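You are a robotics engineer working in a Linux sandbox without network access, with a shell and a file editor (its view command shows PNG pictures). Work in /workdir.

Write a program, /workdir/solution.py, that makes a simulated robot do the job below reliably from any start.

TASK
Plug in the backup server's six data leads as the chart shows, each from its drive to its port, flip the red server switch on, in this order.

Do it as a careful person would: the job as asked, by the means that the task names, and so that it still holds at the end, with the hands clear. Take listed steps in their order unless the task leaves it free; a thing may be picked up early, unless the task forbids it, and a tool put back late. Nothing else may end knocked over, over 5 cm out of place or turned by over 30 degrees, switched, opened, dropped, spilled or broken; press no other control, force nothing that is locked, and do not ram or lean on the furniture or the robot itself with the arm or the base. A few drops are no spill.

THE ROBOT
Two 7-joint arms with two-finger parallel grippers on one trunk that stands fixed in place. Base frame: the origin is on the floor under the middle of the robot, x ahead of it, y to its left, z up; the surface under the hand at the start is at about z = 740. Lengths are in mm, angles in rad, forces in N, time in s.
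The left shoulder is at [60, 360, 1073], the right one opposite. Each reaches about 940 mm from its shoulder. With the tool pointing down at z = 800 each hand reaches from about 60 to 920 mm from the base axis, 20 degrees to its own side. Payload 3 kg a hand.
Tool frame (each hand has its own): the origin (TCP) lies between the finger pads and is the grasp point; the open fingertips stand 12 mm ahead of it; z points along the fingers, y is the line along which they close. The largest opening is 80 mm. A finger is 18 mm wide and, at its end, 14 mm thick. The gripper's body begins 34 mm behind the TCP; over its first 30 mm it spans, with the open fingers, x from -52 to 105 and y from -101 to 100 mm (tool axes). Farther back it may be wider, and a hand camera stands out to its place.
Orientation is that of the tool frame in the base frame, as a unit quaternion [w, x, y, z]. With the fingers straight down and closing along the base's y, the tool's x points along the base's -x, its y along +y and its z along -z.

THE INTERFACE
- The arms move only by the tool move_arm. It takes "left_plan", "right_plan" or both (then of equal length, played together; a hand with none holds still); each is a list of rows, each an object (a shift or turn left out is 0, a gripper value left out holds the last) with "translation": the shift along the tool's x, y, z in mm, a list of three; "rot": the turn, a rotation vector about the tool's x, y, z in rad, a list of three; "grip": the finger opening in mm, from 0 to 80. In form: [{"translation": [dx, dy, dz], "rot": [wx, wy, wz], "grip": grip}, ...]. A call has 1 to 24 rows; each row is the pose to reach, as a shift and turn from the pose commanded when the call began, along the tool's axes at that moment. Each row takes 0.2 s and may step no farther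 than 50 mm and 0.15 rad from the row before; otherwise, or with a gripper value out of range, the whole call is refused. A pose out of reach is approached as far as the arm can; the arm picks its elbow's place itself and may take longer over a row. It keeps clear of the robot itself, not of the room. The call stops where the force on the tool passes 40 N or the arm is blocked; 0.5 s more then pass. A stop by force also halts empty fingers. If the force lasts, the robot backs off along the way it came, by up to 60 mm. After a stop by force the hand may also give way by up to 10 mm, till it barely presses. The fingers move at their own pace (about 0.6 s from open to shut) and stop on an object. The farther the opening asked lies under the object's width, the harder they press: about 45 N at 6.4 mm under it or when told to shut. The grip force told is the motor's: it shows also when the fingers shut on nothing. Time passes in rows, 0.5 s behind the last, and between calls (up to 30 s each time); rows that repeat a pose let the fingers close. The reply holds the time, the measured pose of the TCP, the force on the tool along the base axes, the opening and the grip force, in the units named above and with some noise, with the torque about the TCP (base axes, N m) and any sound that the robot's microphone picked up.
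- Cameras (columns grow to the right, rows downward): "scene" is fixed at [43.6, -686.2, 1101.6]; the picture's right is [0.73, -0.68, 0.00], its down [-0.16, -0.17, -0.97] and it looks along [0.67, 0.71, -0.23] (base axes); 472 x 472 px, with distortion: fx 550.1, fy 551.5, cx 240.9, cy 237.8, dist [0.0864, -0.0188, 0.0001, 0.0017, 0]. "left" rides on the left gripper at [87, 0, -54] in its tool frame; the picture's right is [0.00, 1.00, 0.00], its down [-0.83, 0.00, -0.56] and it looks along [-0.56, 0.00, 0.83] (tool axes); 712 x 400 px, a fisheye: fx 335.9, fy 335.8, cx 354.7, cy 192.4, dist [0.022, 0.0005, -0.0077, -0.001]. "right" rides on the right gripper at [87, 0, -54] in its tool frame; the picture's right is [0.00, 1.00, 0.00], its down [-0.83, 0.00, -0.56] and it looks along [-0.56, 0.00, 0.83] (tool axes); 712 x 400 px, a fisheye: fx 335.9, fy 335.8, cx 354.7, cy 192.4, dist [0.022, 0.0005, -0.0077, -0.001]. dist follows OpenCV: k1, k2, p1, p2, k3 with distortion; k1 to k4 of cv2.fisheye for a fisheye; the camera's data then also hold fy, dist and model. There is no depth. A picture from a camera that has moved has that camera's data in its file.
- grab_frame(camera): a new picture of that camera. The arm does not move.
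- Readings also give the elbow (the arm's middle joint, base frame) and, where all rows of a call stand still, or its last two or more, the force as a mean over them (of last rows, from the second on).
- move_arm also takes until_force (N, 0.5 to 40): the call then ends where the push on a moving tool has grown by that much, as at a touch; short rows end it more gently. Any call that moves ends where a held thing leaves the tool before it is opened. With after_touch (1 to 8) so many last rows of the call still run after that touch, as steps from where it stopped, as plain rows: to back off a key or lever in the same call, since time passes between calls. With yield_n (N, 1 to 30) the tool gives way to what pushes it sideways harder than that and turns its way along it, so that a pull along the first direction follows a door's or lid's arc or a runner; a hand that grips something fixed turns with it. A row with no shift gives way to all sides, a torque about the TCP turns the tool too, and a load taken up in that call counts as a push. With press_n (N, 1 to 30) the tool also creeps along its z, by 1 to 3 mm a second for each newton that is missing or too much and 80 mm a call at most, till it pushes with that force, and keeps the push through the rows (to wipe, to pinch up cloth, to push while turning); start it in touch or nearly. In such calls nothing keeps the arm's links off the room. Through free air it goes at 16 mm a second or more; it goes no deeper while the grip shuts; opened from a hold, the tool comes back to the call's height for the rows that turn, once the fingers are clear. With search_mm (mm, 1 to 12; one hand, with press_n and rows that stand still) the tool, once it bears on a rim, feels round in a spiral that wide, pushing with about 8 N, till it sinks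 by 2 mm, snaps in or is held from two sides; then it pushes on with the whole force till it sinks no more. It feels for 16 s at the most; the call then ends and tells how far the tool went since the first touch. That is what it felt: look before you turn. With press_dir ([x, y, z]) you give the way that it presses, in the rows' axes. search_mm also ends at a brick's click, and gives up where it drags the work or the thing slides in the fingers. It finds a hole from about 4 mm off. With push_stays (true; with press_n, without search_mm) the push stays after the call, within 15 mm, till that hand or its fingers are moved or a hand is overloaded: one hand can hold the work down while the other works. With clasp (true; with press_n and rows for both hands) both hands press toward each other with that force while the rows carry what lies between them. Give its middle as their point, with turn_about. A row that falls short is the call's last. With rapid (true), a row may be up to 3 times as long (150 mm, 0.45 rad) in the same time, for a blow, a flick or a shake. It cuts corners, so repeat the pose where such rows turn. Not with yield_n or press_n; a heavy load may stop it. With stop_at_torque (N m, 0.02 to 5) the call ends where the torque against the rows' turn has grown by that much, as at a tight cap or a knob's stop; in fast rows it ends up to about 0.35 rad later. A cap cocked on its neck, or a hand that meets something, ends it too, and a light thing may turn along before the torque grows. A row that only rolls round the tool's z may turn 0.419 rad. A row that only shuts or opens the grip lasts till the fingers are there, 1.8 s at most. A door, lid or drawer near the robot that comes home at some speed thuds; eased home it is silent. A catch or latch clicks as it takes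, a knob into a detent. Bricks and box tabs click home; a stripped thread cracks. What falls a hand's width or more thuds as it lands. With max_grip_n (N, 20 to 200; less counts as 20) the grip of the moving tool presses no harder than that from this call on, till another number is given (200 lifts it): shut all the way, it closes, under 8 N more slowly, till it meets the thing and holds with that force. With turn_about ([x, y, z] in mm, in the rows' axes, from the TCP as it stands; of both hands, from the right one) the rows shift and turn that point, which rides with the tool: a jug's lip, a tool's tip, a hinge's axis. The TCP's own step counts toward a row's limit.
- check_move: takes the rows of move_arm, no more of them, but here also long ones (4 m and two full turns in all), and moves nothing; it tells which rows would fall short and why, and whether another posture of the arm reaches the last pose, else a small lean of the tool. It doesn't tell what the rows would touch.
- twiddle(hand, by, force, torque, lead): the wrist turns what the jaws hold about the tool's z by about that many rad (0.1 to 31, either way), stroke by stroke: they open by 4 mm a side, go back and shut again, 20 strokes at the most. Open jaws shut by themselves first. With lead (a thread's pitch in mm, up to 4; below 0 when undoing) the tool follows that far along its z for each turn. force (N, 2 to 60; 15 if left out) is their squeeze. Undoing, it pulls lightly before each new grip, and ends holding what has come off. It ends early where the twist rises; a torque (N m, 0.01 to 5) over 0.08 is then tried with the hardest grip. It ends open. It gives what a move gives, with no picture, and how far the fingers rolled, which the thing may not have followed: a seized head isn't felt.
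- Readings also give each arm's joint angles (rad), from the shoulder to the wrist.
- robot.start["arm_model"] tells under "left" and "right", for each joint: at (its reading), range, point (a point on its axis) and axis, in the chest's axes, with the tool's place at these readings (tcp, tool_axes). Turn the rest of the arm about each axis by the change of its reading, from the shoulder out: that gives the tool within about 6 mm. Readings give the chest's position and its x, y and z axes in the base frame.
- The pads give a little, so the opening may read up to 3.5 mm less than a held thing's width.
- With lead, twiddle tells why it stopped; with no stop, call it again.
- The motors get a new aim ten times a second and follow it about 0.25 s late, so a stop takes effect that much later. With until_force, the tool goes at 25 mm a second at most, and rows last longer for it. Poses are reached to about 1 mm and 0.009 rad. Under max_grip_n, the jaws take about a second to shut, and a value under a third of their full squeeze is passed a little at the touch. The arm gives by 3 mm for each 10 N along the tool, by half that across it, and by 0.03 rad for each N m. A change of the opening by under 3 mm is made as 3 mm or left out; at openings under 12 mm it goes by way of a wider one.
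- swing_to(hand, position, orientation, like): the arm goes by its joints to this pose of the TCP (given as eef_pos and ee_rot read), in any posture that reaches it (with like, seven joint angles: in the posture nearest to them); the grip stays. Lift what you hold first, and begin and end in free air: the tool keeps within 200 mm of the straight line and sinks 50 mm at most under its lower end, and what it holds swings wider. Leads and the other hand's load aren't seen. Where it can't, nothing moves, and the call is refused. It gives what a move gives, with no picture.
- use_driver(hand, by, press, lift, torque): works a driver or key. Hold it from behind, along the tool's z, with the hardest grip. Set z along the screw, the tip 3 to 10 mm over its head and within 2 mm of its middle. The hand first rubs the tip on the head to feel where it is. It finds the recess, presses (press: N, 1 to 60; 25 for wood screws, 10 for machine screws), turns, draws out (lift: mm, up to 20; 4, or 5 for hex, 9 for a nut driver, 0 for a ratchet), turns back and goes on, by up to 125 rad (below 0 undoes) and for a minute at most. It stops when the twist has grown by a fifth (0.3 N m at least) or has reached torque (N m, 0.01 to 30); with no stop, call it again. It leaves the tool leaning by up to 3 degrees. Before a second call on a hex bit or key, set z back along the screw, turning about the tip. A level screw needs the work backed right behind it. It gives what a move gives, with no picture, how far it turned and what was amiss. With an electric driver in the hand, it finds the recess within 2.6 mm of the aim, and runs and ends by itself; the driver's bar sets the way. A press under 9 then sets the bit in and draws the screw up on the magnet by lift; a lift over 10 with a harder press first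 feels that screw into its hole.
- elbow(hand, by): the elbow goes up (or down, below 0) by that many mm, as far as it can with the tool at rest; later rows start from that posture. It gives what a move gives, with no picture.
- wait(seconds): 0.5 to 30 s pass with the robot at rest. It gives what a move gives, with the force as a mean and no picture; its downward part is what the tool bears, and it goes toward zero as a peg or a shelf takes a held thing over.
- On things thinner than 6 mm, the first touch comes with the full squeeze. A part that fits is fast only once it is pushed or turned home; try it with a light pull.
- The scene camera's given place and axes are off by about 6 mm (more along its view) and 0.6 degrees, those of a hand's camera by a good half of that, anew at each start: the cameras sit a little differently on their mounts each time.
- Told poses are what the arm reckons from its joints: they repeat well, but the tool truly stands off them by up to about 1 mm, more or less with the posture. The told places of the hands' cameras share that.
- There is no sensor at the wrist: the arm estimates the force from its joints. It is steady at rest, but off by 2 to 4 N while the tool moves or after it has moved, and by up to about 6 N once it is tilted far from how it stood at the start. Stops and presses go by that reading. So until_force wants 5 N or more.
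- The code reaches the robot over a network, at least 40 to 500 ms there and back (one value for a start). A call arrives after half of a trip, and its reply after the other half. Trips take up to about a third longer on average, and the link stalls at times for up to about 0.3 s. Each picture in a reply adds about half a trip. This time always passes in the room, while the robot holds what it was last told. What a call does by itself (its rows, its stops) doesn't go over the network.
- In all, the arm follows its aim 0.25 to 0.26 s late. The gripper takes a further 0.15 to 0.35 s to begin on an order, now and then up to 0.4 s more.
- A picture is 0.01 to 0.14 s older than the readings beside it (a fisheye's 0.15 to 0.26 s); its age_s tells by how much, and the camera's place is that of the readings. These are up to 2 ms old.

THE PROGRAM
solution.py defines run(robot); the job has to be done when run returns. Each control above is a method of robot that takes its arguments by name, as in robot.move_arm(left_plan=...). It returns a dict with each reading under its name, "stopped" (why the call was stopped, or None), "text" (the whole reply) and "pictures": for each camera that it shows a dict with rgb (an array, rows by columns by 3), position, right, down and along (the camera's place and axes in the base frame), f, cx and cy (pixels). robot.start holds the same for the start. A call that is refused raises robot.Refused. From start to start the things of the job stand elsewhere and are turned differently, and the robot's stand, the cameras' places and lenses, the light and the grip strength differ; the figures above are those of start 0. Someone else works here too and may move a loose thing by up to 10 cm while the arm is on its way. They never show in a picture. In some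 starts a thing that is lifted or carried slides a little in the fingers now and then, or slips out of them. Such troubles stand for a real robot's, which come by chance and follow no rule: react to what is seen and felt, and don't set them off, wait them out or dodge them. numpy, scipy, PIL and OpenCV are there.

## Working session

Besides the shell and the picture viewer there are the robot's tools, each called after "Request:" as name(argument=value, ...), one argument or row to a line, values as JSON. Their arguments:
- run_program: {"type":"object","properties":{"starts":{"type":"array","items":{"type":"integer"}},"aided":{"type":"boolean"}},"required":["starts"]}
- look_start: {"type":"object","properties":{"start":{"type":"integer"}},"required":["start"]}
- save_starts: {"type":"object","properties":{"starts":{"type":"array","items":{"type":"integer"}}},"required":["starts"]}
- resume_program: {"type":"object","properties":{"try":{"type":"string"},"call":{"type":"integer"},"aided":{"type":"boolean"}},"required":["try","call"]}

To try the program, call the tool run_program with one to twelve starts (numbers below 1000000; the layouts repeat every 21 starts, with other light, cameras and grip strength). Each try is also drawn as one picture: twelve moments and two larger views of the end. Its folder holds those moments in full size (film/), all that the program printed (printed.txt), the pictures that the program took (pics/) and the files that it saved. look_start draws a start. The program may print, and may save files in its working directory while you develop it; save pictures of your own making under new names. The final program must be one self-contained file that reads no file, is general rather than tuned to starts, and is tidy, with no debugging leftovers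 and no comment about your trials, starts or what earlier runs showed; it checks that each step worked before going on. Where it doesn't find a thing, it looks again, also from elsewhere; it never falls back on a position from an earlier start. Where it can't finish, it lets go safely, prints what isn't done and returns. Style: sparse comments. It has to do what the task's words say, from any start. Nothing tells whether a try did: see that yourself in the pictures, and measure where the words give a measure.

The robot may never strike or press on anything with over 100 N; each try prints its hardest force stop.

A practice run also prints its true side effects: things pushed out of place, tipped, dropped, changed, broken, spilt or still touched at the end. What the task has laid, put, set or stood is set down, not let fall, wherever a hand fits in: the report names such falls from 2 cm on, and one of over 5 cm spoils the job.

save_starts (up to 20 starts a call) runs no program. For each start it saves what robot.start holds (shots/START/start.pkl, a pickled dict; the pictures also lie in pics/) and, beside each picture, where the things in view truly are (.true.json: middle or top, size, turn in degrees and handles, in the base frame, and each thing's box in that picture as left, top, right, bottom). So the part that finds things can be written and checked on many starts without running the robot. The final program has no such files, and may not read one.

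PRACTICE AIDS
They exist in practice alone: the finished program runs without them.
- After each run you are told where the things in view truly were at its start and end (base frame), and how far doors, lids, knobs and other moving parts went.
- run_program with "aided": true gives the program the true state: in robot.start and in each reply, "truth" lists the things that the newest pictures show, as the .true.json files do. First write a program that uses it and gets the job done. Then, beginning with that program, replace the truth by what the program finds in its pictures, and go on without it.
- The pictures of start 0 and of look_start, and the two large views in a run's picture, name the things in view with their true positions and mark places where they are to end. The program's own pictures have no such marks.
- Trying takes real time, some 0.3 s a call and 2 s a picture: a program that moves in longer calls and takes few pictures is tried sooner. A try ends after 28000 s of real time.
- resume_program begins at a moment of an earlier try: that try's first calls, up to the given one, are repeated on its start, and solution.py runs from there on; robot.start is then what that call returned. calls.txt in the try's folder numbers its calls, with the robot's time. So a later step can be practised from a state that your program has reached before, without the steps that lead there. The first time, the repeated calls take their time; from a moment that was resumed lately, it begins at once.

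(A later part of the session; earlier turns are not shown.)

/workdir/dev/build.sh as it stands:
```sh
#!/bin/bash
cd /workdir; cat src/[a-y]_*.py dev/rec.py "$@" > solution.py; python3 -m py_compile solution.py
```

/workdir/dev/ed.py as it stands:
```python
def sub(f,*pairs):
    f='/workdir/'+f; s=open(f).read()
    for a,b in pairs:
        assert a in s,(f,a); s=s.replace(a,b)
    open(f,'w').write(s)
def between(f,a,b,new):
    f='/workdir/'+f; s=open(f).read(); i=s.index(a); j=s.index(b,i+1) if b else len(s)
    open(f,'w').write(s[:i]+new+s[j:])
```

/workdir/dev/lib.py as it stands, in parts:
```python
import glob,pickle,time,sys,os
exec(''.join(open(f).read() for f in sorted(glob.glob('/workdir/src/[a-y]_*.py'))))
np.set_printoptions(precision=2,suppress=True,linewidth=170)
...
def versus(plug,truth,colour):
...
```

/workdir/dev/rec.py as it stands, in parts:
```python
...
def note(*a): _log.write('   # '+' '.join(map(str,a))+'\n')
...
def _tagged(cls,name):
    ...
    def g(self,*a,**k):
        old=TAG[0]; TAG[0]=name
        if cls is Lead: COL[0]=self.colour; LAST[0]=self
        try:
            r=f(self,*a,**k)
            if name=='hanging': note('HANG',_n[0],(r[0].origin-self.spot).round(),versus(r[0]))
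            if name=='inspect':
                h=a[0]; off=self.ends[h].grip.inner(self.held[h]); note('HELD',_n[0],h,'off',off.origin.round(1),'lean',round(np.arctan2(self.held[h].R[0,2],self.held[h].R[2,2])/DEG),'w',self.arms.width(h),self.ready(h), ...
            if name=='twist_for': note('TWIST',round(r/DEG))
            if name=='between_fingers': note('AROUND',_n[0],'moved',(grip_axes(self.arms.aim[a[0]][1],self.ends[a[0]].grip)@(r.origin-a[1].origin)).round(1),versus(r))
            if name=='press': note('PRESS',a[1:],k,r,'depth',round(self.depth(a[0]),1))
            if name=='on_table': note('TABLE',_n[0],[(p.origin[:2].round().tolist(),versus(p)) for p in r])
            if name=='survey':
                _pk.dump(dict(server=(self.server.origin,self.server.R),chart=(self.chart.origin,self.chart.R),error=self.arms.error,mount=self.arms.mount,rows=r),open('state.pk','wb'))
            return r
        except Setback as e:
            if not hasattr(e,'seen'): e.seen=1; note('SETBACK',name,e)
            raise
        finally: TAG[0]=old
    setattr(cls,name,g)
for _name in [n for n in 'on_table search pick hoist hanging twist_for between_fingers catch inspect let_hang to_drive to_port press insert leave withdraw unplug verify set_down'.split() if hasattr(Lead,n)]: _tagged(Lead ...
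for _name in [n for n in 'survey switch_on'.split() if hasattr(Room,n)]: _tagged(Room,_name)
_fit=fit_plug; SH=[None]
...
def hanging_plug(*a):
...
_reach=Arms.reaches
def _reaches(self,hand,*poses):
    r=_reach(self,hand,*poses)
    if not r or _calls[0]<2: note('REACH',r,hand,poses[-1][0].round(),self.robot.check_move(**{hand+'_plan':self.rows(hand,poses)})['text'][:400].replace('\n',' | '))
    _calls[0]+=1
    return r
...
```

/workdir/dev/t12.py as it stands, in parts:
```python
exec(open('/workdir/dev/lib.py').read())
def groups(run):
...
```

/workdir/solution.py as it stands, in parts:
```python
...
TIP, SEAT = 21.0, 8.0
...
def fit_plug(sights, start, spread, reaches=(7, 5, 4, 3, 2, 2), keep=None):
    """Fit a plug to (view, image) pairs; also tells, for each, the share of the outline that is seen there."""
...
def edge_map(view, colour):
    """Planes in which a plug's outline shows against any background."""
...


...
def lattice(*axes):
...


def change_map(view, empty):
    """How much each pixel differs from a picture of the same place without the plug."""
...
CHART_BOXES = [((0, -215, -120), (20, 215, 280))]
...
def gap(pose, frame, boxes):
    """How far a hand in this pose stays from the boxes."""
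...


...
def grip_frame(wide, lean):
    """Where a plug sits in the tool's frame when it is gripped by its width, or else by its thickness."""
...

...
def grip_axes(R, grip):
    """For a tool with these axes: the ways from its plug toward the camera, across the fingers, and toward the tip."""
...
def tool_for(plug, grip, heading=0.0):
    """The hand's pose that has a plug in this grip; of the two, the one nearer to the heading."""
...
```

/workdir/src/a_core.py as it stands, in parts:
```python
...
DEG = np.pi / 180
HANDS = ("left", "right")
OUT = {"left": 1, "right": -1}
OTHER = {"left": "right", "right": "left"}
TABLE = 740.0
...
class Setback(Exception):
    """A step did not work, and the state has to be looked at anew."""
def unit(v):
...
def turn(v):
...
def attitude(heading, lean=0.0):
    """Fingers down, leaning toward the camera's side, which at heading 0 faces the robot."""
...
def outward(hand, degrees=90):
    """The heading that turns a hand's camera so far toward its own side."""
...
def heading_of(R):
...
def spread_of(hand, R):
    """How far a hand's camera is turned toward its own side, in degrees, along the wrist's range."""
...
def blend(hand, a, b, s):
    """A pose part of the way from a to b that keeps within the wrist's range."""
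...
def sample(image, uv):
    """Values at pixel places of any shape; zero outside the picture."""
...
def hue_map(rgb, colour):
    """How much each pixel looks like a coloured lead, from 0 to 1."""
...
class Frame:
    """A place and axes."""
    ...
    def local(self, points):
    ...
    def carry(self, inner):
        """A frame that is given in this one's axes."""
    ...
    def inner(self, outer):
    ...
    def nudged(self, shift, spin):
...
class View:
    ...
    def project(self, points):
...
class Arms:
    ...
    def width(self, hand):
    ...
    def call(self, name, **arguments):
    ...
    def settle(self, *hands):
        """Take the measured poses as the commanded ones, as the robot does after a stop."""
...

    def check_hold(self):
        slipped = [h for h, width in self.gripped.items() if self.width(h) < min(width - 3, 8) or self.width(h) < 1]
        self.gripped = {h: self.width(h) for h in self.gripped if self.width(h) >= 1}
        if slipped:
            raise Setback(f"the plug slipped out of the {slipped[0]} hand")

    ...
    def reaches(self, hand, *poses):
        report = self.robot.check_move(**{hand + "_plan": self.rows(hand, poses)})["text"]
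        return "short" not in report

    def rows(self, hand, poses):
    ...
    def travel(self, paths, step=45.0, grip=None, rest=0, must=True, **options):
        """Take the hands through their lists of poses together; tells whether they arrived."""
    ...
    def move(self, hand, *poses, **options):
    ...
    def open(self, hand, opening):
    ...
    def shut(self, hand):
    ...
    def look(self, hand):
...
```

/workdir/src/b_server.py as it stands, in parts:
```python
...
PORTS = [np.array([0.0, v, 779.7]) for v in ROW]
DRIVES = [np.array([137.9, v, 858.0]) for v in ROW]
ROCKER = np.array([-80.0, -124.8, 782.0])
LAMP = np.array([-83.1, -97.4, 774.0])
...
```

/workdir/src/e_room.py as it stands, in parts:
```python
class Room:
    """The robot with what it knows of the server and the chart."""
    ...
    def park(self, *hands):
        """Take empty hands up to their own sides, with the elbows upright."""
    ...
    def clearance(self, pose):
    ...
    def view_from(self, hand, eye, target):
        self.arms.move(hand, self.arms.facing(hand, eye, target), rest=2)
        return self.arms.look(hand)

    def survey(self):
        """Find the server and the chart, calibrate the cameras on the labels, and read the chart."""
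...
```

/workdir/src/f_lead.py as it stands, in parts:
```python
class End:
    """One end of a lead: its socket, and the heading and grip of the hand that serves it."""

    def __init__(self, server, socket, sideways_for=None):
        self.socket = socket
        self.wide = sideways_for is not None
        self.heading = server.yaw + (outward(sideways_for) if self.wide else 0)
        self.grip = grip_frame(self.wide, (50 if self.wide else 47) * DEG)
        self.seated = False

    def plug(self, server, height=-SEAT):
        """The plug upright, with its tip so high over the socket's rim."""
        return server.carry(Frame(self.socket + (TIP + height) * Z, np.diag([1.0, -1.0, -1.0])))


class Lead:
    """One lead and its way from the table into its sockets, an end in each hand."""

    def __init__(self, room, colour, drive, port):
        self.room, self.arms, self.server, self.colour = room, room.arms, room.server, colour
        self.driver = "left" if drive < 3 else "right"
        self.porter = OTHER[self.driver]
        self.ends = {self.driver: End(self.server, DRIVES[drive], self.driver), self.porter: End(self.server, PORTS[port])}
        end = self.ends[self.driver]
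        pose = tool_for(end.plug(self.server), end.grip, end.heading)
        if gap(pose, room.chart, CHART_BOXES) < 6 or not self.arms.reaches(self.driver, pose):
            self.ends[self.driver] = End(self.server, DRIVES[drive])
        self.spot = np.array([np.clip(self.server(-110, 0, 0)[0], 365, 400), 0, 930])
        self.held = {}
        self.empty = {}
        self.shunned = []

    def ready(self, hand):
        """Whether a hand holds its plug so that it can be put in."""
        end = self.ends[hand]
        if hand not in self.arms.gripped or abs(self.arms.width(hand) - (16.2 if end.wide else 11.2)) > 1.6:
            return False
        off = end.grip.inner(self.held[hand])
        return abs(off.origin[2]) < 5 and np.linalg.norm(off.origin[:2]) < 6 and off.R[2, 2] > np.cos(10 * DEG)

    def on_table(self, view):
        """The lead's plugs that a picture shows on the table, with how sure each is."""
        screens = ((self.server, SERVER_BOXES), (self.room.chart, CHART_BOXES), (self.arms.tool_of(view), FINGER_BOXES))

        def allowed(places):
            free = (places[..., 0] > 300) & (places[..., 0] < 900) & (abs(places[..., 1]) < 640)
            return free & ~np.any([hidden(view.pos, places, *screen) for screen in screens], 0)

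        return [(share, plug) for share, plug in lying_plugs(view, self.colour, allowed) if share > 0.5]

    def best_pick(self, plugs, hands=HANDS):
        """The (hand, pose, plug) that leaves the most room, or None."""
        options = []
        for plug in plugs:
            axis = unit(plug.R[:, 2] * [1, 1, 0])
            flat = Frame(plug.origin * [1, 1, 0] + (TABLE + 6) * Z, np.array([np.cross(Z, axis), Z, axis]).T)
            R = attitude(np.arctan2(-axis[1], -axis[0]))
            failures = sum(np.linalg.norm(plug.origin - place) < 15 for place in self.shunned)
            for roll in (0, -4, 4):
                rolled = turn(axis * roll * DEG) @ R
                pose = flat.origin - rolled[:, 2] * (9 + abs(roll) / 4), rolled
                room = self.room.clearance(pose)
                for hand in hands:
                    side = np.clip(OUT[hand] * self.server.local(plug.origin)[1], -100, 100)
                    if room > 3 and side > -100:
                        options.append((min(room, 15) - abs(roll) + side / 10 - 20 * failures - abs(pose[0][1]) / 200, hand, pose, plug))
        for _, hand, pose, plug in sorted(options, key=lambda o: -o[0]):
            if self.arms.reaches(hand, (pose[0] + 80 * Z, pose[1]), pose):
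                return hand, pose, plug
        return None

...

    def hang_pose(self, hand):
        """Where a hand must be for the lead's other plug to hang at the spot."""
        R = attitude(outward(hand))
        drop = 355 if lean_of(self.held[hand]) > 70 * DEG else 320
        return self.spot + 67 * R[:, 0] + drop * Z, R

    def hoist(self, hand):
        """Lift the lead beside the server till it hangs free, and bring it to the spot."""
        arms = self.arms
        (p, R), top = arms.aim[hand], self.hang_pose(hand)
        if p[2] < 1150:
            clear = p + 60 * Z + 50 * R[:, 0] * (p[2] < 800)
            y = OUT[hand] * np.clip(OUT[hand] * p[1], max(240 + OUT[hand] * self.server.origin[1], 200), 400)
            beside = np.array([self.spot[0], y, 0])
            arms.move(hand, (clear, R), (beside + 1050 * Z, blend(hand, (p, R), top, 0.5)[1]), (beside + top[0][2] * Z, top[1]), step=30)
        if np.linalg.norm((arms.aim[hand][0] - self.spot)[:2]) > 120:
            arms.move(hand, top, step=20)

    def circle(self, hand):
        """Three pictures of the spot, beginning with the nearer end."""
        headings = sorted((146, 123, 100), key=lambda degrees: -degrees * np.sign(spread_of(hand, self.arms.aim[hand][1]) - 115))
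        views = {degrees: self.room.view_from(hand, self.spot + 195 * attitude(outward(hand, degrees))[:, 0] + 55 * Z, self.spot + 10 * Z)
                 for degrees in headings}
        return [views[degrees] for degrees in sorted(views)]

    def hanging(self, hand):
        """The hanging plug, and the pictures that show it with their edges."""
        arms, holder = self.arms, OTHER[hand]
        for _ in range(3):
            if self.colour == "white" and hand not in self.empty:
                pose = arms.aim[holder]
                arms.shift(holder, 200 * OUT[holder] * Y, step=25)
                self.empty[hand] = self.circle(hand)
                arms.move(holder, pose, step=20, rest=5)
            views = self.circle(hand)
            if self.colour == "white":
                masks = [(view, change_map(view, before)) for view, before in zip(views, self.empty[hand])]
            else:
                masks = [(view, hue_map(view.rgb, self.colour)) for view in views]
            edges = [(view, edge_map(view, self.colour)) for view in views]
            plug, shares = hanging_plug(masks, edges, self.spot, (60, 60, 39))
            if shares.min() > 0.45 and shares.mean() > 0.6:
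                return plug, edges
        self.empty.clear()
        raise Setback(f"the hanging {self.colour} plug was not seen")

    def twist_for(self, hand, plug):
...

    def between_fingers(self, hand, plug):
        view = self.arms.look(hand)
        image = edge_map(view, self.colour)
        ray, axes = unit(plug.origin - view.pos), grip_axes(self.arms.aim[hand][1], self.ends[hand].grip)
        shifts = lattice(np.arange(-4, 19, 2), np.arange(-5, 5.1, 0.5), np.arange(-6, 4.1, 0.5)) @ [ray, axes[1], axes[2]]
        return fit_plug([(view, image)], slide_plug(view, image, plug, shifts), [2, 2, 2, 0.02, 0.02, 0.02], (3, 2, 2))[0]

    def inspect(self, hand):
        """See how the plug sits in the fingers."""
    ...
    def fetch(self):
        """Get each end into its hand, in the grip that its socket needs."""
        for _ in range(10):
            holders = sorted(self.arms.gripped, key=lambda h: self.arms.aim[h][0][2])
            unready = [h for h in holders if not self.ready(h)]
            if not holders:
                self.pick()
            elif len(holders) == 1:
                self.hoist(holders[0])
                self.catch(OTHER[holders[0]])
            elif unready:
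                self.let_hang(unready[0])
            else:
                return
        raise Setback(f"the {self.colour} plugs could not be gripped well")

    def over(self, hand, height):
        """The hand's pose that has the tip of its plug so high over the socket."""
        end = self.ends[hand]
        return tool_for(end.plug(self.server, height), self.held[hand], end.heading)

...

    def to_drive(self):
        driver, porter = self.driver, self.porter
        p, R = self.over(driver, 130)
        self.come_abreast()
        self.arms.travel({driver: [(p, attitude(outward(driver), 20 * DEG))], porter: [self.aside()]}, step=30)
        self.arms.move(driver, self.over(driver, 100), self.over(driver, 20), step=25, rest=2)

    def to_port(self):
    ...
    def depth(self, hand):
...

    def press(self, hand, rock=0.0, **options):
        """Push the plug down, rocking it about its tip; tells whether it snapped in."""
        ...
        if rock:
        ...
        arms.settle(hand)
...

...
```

View /workdir/v/a.png

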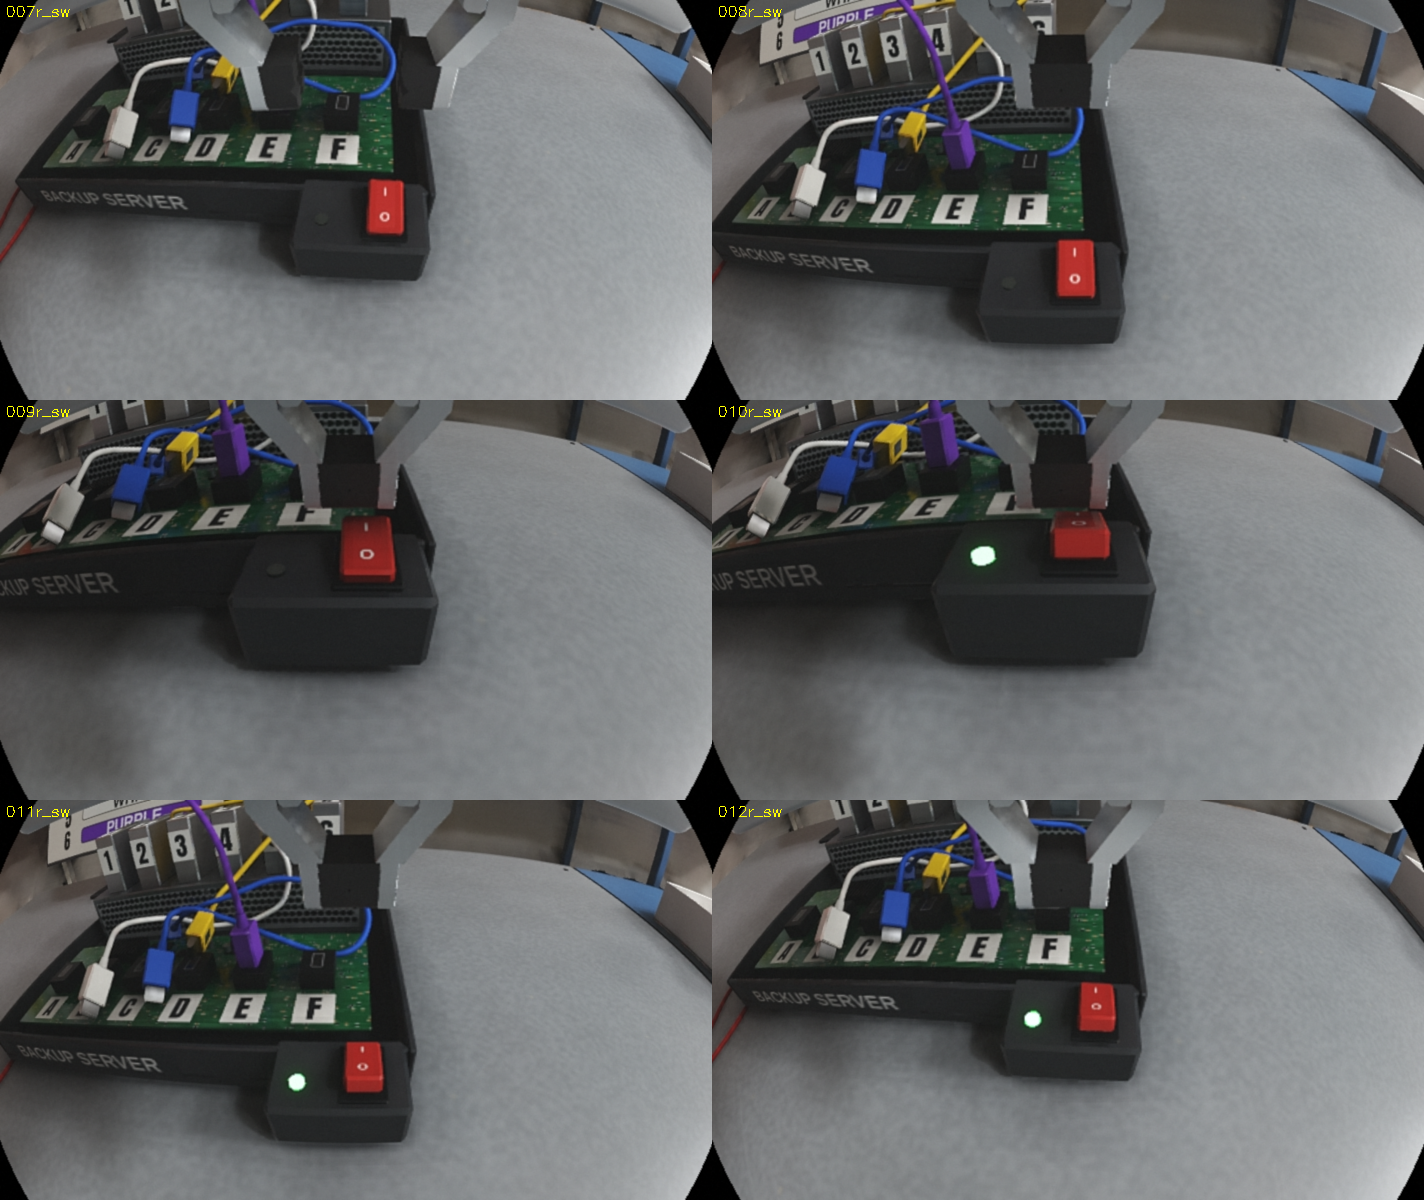

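```bash
cd /workdir && cp -r src dev/src_024 && python3 - <<'E'
exec(open('/workdir/dev/ed.py').read())
sub('src/a_core.py',('''        report = self.robot.check_move(**{hand + "_plan": self.rows(hand, poses)})["text"]
        return "short" not in report
''','''        way = [blend(hand, self.aim[hand], poses[0], s) for s in (1 / 3, 2 / 3)] + list(poses)
        return "short" not in self.robot.check_move(**{hand + "_plan": self.rows(hand, way)})["text"]
'''),
('''    def check_hold(self):''','''    def heard(self, sound, since):
        return any(sound in line for line in self.sounds[since:])

    def check_hold(self):'''))
sub('src/b_server.py',("ROCKER = np.array([-80.0, -124.8, 782.0])","ROCKER = np.array([-73.5, -124.8, 783.4])"))
sub('src/e_room.py',("self.arms.move(hand, self.arms.facing(hand, eye, target), rest=2)","self.arms.move(hand, self.arms.facing(hand, eye, target), rest=2, must=False)"))
open('src/e_room.py','a').write('''
    def overview(self):
        """Pictures that between them show every socket."""
        views = []
        for hand in HANDS:
            o = OUT[hand]
            for eye, target in (((-170, 70 * o, 920), (30, 40 * o, 810)), ((-110, 190 * o, 980), (60, 40 * o, 820)),
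                                ((-70, 40 * o, 1060), (110, 30 * o, 850))):
                views.append(self.view_from(hand, *self.server(eye, target)))
            self.park(hand)
        return views

    def lamp_lit(self, hand):
        view = self.arms.look(hand)
        lamp, housing = sample(view.rgb[..., 1].astype(float), view.project(self.server(LAMP, LAMP + 9 * Y)))
        return lamp > housing + 80

    def switch_on(self):
        """Press the rocker's raised end with the fingertips' edge; tells whether the server came on."""
        arms, hand, R = self.arms, "right", attitude(self.server.yaw, 15 * DEG)
        on, since = False, len(arms.sounds)
        for back, force in ((0, 15), (1.5, 25), (-1.5, 35)):
            touch = self.server(ROCKER + back * X) - 12 * R[:, 2] - 9 * R[:, 0]
            arms.move(hand, (touch + 90 * Z + 40 * R[:, 0], R), (touch + 4 * Z, R), step=25, grip=0, rest=2)
            arms.move(hand, (touch - (5 + force / 4) * Z, R), step=2, rest=2, until_force=force, must=False)
            arms.move(hand, (touch + 60 * Z, R), step=15, rest=2)
            on = self.lamp_lit(hand)
            if on:
                break
        self.park(hand)
        return on or arms.heard("click", since)
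''')
f='src/f_lead.py'
between(f,"class End:","    def on_table",'''class End:
    """One end of a lead: its socket, and the heading and grip of the hand that serves it."""

    def __init__(self, server, socket):
        self.server, self.socket = server, socket
        self.seated = False
        self.serve_from(0)

    def serve_from(self, turned):
        """From the side a plug is gripped by its width, from the front by its thickness."""
        self.wide, self.heading = turned != 0, self.server.yaw + turned
        self.width = 16.4 if self.wide else 11.6
        self.grip = grip_frame(self.wide, (50 if self.wide else 47) * DEG)

    def plug(self, height=-SEAT):
        """The plug upright, with its tip so high over the socket's rim."""
        return self.server.carry(Frame(self.socket + (TIP + height) * Z, np.diag([1.0, -1.0, -1.0])))

    def pose(self):
        return tool_for(self.plug(), self.grip, self.heading)


class Lead:
    """One lead and its way from the table into its sockets, an end in each hand."""

    def __init__(self, room, colour, drive, port):
        self.room, self.arms, self.server, self.colour = room, room.arms, room.server, colour
        self.driver = "left" if drive < 3 else "right"
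        self.porter = OTHER[self.driver]
        self.drive, self.port = End(self.server, DRIVES[drive]), End(self.server, PORTS[port])
        self.ends = {self.driver: self.drive, self.porter: self.port}
        self.spot = np.array([np.clip(self.server(-110, 0, 0)[0], 365, 400), 0, 930])
        self.held = {}
        self.caught = set()
        self.empty = {}
        self.shunned = []

    @property
    def done(self):
        return self.drive.seated and self.port.seated

    def choose_side(self, others):
        """Serve the drive from the side, unless the chart, the arm's reach or another plug forbids it."""
        drive, out = self.drive, OUT[self.driver]
        drive.serve_from(outward(self.driver))
        crowded = any(lead.drive.seated and out * (lead.drive.socket - drive.socket)[1] > 0 for lead in others)
        if crowded or gap(drive.pose(), self.room.chart, CHART_BOXES) < 6 or not self.arms.reaches(self.driver, drive.pose()):
            drive.serve_from(0)

    def ready(self, hand):
        """Whether a hand holds its plug so that it can be put in."""
        end = self.ends[hand]
        if hand not in self.caught or hand not in self.arms.gripped or abs(self.arms.width(hand) - end.width) > 1.4:
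            return False
        off = end.grip.inner(self.held[hand])
        return -4 < off.origin[2] < 7 and np.linalg.norm(off.origin[:2]) < 6 and off.R[2, 2] > np.cos(10 * DEG)

''')
sub(f,("(abs(places[..., 1]) < 640)","(abs(places[..., 1] - 70) < 570)"))
between(f,"    def best_pick","    def hang_pose",'''    def best_pick(self, plugs, hands=HANDS, sure=0.0):
        """The (hand, pose, plug) that is surest and leaves the most room, or None."""
        options = []
        for share, plug in plugs:
            axis = unit(plug.R[:, 2] * [1, 1, 0])
            R = attitude(np.arctan2(-axis[1], -axis[0]))
            share -= 0.1 * sum(np.linalg.norm(plug.origin - place) < 15 for place in self.shunned)
            for roll in (0, -4, 4) if share > sure else ():
                rolled = turn(axis * roll * DEG) @ R
                pose = plug.origin * [1, 1, 0] + (TABLE + 6) * Z - rolled[:, 2] * (9 + abs(roll) / 4), rolled
                room = self.room.clearance(pose)
                for hand in hands:
                    side = np.clip(OUT[hand] * self.server.local(plug.origin)[1], -100, 100)
                    way = np.linalg.norm((pose[0] - self.arms.aim[hand][0])[:2])
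                    if room > 3 and side > -100:
                        options.append((60 * share + min(room, 15) - abs(roll) + side / 10 - min(way, 30) / 4, hand, pose, plug))
        for _, hand, pose, plug in sorted(options, key=lambda o: -o[0]):
            if self.arms.reaches(hand, (pose[0] + 80 * Z, pose[1]), pose):
                return hand, pose, plug
        return None

    def search(self):
        plugs = [found for hand in HANDS for found in self.on_table(self.arms.look(hand))]
        for x, y in ((400, 350), (420, 80), (680, 400)):
            for hand in HANDS:
                choice = self.best_pick(plugs, sure=0.8)
                if choice:
                    return choice
                target = np.array([x, y * OUT[hand], TABLE])
                plugs += self.on_table(self.room.view_from(hand, target + [-90, 0, 320], target))
                self.room.park(hand)
        choice = self.best_pick(plugs, sure=0.4)
        if choice is None:
            raise Setback(f"no {self.colour} plug was found within reach")
        return choice

    def take(self, hand, pose, plug):
        """Close the last bit of the way and grip a plug that is there; tells whether the hand has it."""
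        arms = self.arms
        arms.move(hand, pose, step=12, rest=1, until_force=12, must=False)
        if np.linalg.norm(arms.pose(hand)[0] - pose[0]) < 4 and 9.5 < arms.shut(hand) < 18.2:
            self.held[hand] = Frame(*pose).inner(plug)
            self.caught.discard(hand)
            return True
        arms.open(hand, 28)
        return False

    def pick(self):
        """Take one of the plugs off the table."""
        arms = self.arms
        self.room.park(*HANDS)
        hand, pose, plug = self.search()
        arms.move(hand, (pose[0] * [1, 1, 0] + 1000 * Z, pose[1]), grip=25)
        for _ in range(4):
            arms.move(hand, (pose[0] + 80 * Z, pose[1]), rest=2)
            near = [found for found in self.on_table(arms.look(hand)) if np.linalg.norm(found[1].origin - plug.origin) < 130]
            choice = self.best_pick(near, [hand], 0.4)
            if choice is None:
                break
            moved = np.linalg.norm(choice[1][0] - pose[0])
            _, pose, plug = choice
            if moved < 12:
                arms.move(hand, (pose[0] + 22 * Z, pose[1]), step=30)
                if self.take(hand, pose, plug):
                    return
                break
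        self.shunned.append(plug.origin)
        raise Setback(f"the {self.colour} plug was not taken")

''')
between(f,"    def hoist","    def between_fingers",'''    def hoist(self, hand):
        """Lift the lead till it hangs free, and bring it to the spot past the server."""
        arms = self.arms
        (p, R), top = arms.aim[hand], self.hang_pose(hand)
        halfway = blend(hand, (p, R), top, 0.5)[1]
        if p[2] < 800:
            y = OUT[hand] * np.clip(OUT[hand] * p[1], max(240 + OUT[hand] * self.server.origin[1], 200), 400)
            beside = np.array([self.spot[0], y, 0])
            arms.move(hand, (p + 60 * Z + 50 * R[:, 0], R), (beside + 1050 * Z, halfway), (beside + top[0][2] * Z, top[1]), step=30)
        elif p[2] < 1150:
            arms.move(hand, (p + 60 * Z - 30 * X, R), (np.array([min(p[0], 580), p[1], top[0][2]]), halfway), step=25)
        away = arms.aim[hand][0] - self.spot
        if np.linalg.norm(away[:2]) > 120 or abs(arms.aim[hand][0] - top[0])[2] > 30:
            arms.move(hand, top, step=20)

    def circle(self, hand):
        """Three pictures of the spot."""
        eyes = [self.spot + 195 * attitude(outward(hand, degrees))[:, 0] + 55 * Z for degrees in (146, 123, 100)]
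        return [self.room.view_from(hand, eye, self.spot + 10 * Z) for eye in eyes]

    def hanging(self, hand):
        """The hanging plug, and the pictures that show it with their edges."""
        arms, holder = self.arms, OTHER[hand]
        if self.colour == "white" and hand not in self.empty:
            pose = arms.aim[holder]
            arms.shift(holder, 200 * OUT[holder] * Y, step=25)
            self.empty[hand] = self.circle(hand)
            arms.move(holder, pose, step=20, rest=12)
        for enough in (0.68, 0.62, 0.5):
            views = self.circle(hand)
            if self.colour == "white":
                masks = [(view, change_map(view, before)) for view, before in zip(views, self.empty[hand])]
            else:
                masks = [(view, hue_map(view.rgb, self.colour)) for view in views]
            edges = [(view, edge_map(view, self.colour)) for view in views]
            plug, shares = hanging_plug(masks, edges, self.spot, (60, 60, 48))
            if shares.min() > enough and shares.mean() > enough + 0.09:
                return plug, edges
        self.empty.clear()
        raise Setback(f"the hanging {self.colour} plug was not seen")

    def twist_for(self, hand, plug, reluctance):
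        """How the holder should turn the hanging plug: to face the other hand, with any kink leaning away from it."""
        grip, holder = self.ends[hand].grip, OTHER[hand]
        options = []
        for sign in (1, -1):
            R = plug.R @ np.diag([sign, sign, 1]) @ grip.R.T
            toward = max(grip_axes(R, grip)[0, 2] / DEG - 3, 0)
            for degrees in np.arange(-355, 360, 5):
                facing = spread_of(hand, turn(Z * degrees * DEG) @ R)
                holding = spread_of(holder, self.arms.aim[holder][1]) - OUT[holder] * degrees
                if 97 < facing < 143 and -68 < holding < 245:
                    options.append((toward + reluctance * (degrees != 0) + abs(degrees) / 200 + abs(facing - 117) / 15, degrees * DEG))
        return min(options)[1]

    def present(self, hand):
        """Have the holder bring the hanging plug to the spot, turned to suit this hand."""
        arms, holder = self.arms, OTHER[hand]
        for reluctance in (2, 4, 7, 12, 20):
            plug, sights = self.hanging(hand)
            twist = self.twist_for(hand, plug, reluctance)
            if twist == 0 and np.linalg.norm(plug.origin - self.spot) < 35:
                return plug, sights
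            p, R = arms.aim[holder]
            path = []
            # A little lift on the way makes the plug follow the cord's twist.
            for s in np.linspace(0, 1, int(abs(twist) / 0.13) + 5):
                spin = turn(Z * twist * s)
                place = plug.origin + s * (self.spot - plug.origin) + spin @ (p - plug.origin)
                path.append((np.minimum(place, [np.inf, np.inf, 1300]) + 25 * (1 - s) * Z, spin @ R))
            arms.move(holder, *path, rest=8, must=False)
        raise Setback(f"the {self.colour} plug would not hang to suit")

    def catch(self, hand):
        """Take the plug that hangs from the other hand."""
        arms, grip = self.arms, self.ends[hand].grip
        arms.move(hand, (self.spot + [30, 200 * OUT[hand], 80], attitude(outward(hand, 120), 35 * DEG)), grip=50, must=False)
        plug, sights = self.present(hand)
        p, R = tool_for(plug, grip, outward(hand, 120))
        arms.move(hand, (p + 45 * grip_axes(R, grip)[0], R), step=30, rest=2)
        view = arms.look(hand)
        plug, _ = fit_plug(sights + [(view, edge_map(view, self.colour))], plug, [3, 3, 3, 0.1, 0.1, 0.2], (4, 3, 2, 2))
        for _ in range(3):
            p, R = tool_for(plug, grip, outward(hand, 120))
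            arms.move(hand, (p, R), step=12, rest=3)
            plug = self.between_fingers(hand, plug)
            self.held[hand] = Frame(*arms.pose(hand)).inner(plug)
            off = grip_axes(np.eye(3), grip) @ (self.held[hand].origin - grip.origin)
            if off[0] > -3.5 and abs(off[2]) < 2:
                break
        if off[0] < -6 or arms.shut(hand) < 1:
            arms.open(hand, 50)
            arms.shift(hand, 60 * grip_axes(R, grip)[0], step=20)
            raise Setback(f"the hanging {self.colour} plug was missed")
        self.caught.add(hand)
        self.inspect(hand)

''')
between(f,"    def over(self","    def to_drive",'''    def over(self, hand, height, shift=0.0):
        """The hand's pose that has the tip of its plug so high over the socket."""
        end = self.ends[hand]
        return tool_for(end.plug(height).nudged(shift, 0 * Z), self.held[hand], end.heading)

    def aside(self):
        """Where the port's hand waits while the other is at the drive."""
        return self.server(70, self.drive.socket[1] + 200 * OUT[self.porter], 1040), attitude(outward(self.porter))

''')
between(f,"    def press",None,'''    def press(self, hand, rock=0.0):
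        """Push the plug down, rocking it about its tip; tells whether it snapped in."""
        arms, since = self.arms, len(self.arms.sounds)
        rows = [{"rot": [0, rock * min(1, (i + 1) / 3), 0]} for i in range(7)]
        options = {"press_n": 30, "turn_about": self.held[hand](TIP * Z).tolist()} if rock else {"press_n": 25}
        arms.call("move_arm", **{hand + "_plan": rows}, press_dir=(-arms.aim[hand][1][2]).tolist(), **options)
        arms.settle(hand)
        return arms.heard("snap", since)

    def insert(self, hand):
        """Try for the socket's mouth, mainly along the line of sight, where the plug's place is least sure."""
        arms, end = self.arms, self.ends[hand]
        for probe in ((0, 0), (2.5, 0), (-2.5, 0), (5, 0), (-5, 0), (0, 2), (0, -2), (7.5, 0), (-7.5, 0)):
            self.inspect(hand)
            if not self.ready(hand):
                break
            shift = attitude(end.heading)[:, :2] @ probe
            arms.move(hand, self.over(hand, 8, shift), self.over(hand, 2, shift), step=8, rest=2)
            free = arms.force(hand)
            end.seated = self.press(hand)
            for rock in (-5, 10, -15, 20):
                if not end.seated and self.depth(hand) > 2:
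                    end.seated = self.press(hand, rock * DEG)
            arms.shift(hand, 0.45 * (arms.force(hand) - free), rest=1, must=False)
            arms.settle(hand)
            if end.seated:
                return self.leave(hand)
            p, R = arms.aim[hand]
            arms.move(hand, (p + 15 * Z, R), self.over(hand, 20), step=8, rest=2)
        self.caught.discard(hand)
        raise Setback(f"the {self.colour} plug did not go in")

    def way_out(self, p, R):
        back = p - 45 * R[:, 2]
        return (back, R), ((back - 40 * R[:, 2]) * [1, 1, 0] + 1040 * Z, attitude(heading_of(R), 15 * DEG))

    def leave(self, hand):
        """Let go of a seated plug and draw back from it."""
        arms = self.arms
        arms.open(hand, self.ends[hand].width + 14)
        arms.settle(hand)
        back, high = self.way_out(*arms.aim[hand])
        arms.move(hand, back, step=15)
        arms.move(hand, high, step=35)
        self.room.park(hand)

    def unplug(self, hand):
        """Pull the only seated plug out again, so that the other end can be caught as it hangs."""
        arms, end = self.arms, self.ends[hand]
        if OTHER[hand] in arms.gripped:
            arms.move(OTHER[hand], self.aside(), step=30)
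        back, high = self.way_out(*end.pose())
        arms.move(hand, high, back, step=35, grip=end.width + 14)
        taken = self.take(hand, end.pose(), end.plug())
        if taken or not self.shown(end, [arms.look(hand)]):
            end.seated = False
        if not taken:
            raise Setback(f"the seated {self.colour} plug was not taken")
        since = len(arms.sounds)
        end.seated = not (arms.shift(hand, 30 * Z, step=3, must=False) or arms.heard("pop", since))
        if end.seated:
            raise Setback(f"the {self.colour} plug would not come out")
        arms.shift(hand, 60 * Z, step=20)

    def withdraw(self):
        """Get both hands up into free air after a setback."""
        arms = self.arms
        for hand in HANDS:
            p, R = arms.aim[hand]
            if hand in arms.gripped and self.ends[hand].seated:
                self.leave(hand)
            elif hand not in arms.gripped:
                back = p - 40 * R[:, 2]
                arms.move(hand, (back, R), (back + max(1000 - back[2], 0) * Z, R), step=30, must=False)
                self.room.park(hand)
            elif 800 < p[2] < 930:
                arms.move(hand, (p * [1, 1, 0] + 930 * Z, R), step=25, must=False)

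    def set_down(self):
        """Lay what the hands still hold on the table in front of the server."""
        arms = self.arms
        holders = list(arms.gripped)
        arms.gripped = {}
        places = {h: np.array([max(self.server(-130, 0, 0)[0], 350), self.server.origin[1] + 130 * OUT[h], 0]) for h in holders}
        if holders:
            arms.travel({h: [(places[h] + 1000 * Z, attitude(outward(h), 30 * DEG))] for h in holders}, step=25, must=False)
            arms.travel({h: [(places[h] + (TABLE + 25) * Z, arms.aim[h][1])] for h in holders}, step=20, until_force=10, must=False)
        for hand in holders:
            arms.open(hand, 50)
        self.withdraw()

    def shown(self, end, views):
        """Whether any of the pictures shows the plug all the way down in its socket."""
        plug, covers = end.plug(), []
        for view in views:
            if self.colour == "white":
                image = np.clip(view.rgb.min(2) / 30 - 1.5, 0, 1) * (view.rgb.min(2) > 0.65 * view.rgb.max(2))
            else:
                image = hue_map(view.rgb, self.colour)
            face = 8 * np.sign(plug.local(view.pos)[0])
            parts = [sample(image, view.project(plug(lattice([face], [-3, 0, 3], [z - 1.5, z + 1.5])))).mean() for z in (-8, 0, 8)]
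            covers.append(min(parts))
        return max(covers) > 0.5

    def connect(self, others):
        """Seat both ends, from whatever state the lead is in."""
        self.choose_side(others)
        for attempt in range(8):
            try:
                if attempt:
                    self.withdraw()
                if self.port.seated and not self.drive.seated:
                    self.unplug(self.porter)
                if self.drive.seated and not self.port.seated and not self.ready(self.porter):
                    self.unplug(self.driver)
                if not self.drive.seated:
                    self.fetch()
                    self.to_drive()
                    self.insert(self.driver)
                if not self.port.seated:
                    self.to_port()
                    self.insert(self.porter)
                return
            except Setback as why:
                print(f"{self.arms.read['time']:.0f} s: {why}")
        self.set_down()
''')
sub(f,('''            if not holders:
                self.pick()''','''            if not holders:
                self.pick()'''))
open('src/z_main.py','w').write('''

def plug_in(room):
    """Connect the leads from the middle drives outward and check them; gives those that are not in."""
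    rows = sorted(room.survey(), key=lambda row: (2, 1, 0, 3, 4, 5).index(row[1]))
    leads = [Lead(room, *row) for row in rows]
    for _ in range(3):
        for lead in leads:
            if not lead.done:
                lead.connect(leads)
        views = room.overview()
        for lead in leads:
            for end in lead.ends.values():
                end.seated = end.seated and lead.shown(end, views)
        if all(lead.done for lead in leads):
            break
    return [lead.colour for lead in leads if not lead.done]


def run(robot):
    room = Room(robot)
    try:
        missing = plug_in(room)
        if missing:
            print(f"Not done: these leads are not plugged in: {', '.join(missing)}. The switch was left off.")
        elif room.switch_on():
            print("All six leads are plugged in, and the server is on.")
        else:
            print("Not done: the leads are plugged in, but the switch did not come on.")
    except Setback as why:
        print(f"Not done: {why}. The leads may be incomplete, and the server is not known to be on.")
''')
sub('dev/rec.py',("if name=='press': note('PRESS',a[1:],k,r,","if name=='press': note('PRESS',a[0],[round(x/DEG) for x in a[1:]],r,"),
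("[(p.origin[:2].round().tolist(),versus(p)) for p in r]","[(round(float(s),2),p.origin[:2].round().tolist(),versus(p)) for s,p in r[:3]]"),
("            if name=='survey':","            if name=='shown': note('SHOWN',self.colour,a[0].socket,r); r=r or TRUST[0]\n            if name=='survey':"),
("_n=[0];","TRUST=[False]; _n=[0];"),
("unplug verify set_down'","unplug shown set_down connect'"),("'survey switch_on'","'survey switch_on overview'"),
("        if cls is Lead: COL[0]=self.colour; LAST[0]=self\n","        if cls is Lead: COL[0]=self.colour; LAST[0]=self\n        if name=='connect': note('LEAD',self.colour)\n"),
("    r=_reach(self,hand,*poses)\n    if not r or _calls[0]<2:","    r=_reach(self,hand,*poses)\n    if not r:"))
open('dev/full.py','w').write('''_run=run
def run(robot):
    TRUST[0]=True
    try: _run(robot)
    except Exception: print(_tb.format_exc()[-900:])
''')
open('dev/build.sh','w').write('''#!/bin/bash
cd /workdir; cat src/*.py dev/rec.py "$@" > solution.py; python3 -m py_compile solution.py
''')
sub('dev/lib.py',("src/[a-y]_*.py","src/*.py"))
E
grep -n "end.plug(\|\.plug(self.server" src/*.py; dev/build.sh dev/full.py; python3 -m pyflakes solution.py 2>&1 | head
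```

```text
src/f_lead.py:304:        return tool_for(end.plug(height).nudged(shift, 0 * Z), self.held[hand], end.heading)
src/f_lead.py:381:        taken = self.take(hand, end.pose(), end.plug())
src/f_lead.py:421:        plug, covers = end.plug(), []
python3.13: No module named pyflakes
```

```bash
cd /workdir && python3 - <<'E'
exec(open('/workdir/dev/ed.py').read())
sub('src/f_lead.py',('''            face = 8 * np.sign(plug.local(view.pos)[0])
            parts = [sample(image, view.project(plug(lattice([face], [-3, 0, 3], [z - 1.5, z + 1.5])))).mean() for z in (-8, 0, 8)]
            covers.append(min(parts))
''','''            toward = unit((view.pos - plug.origin) * [1, 1, 0])
            bands = [lattice([7], [-3, 0, 3], [z - 1.5, z + 1.5]) @ [toward, np.cross(Z, toward), Z] for z in (-7, 0, 7)]
            covers.append(min(sample(image, view.project(plug.origin + band)).mean() for band in bands))
'''))
E
dev/build.sh dev/full.py
```

```text
(no output)
```

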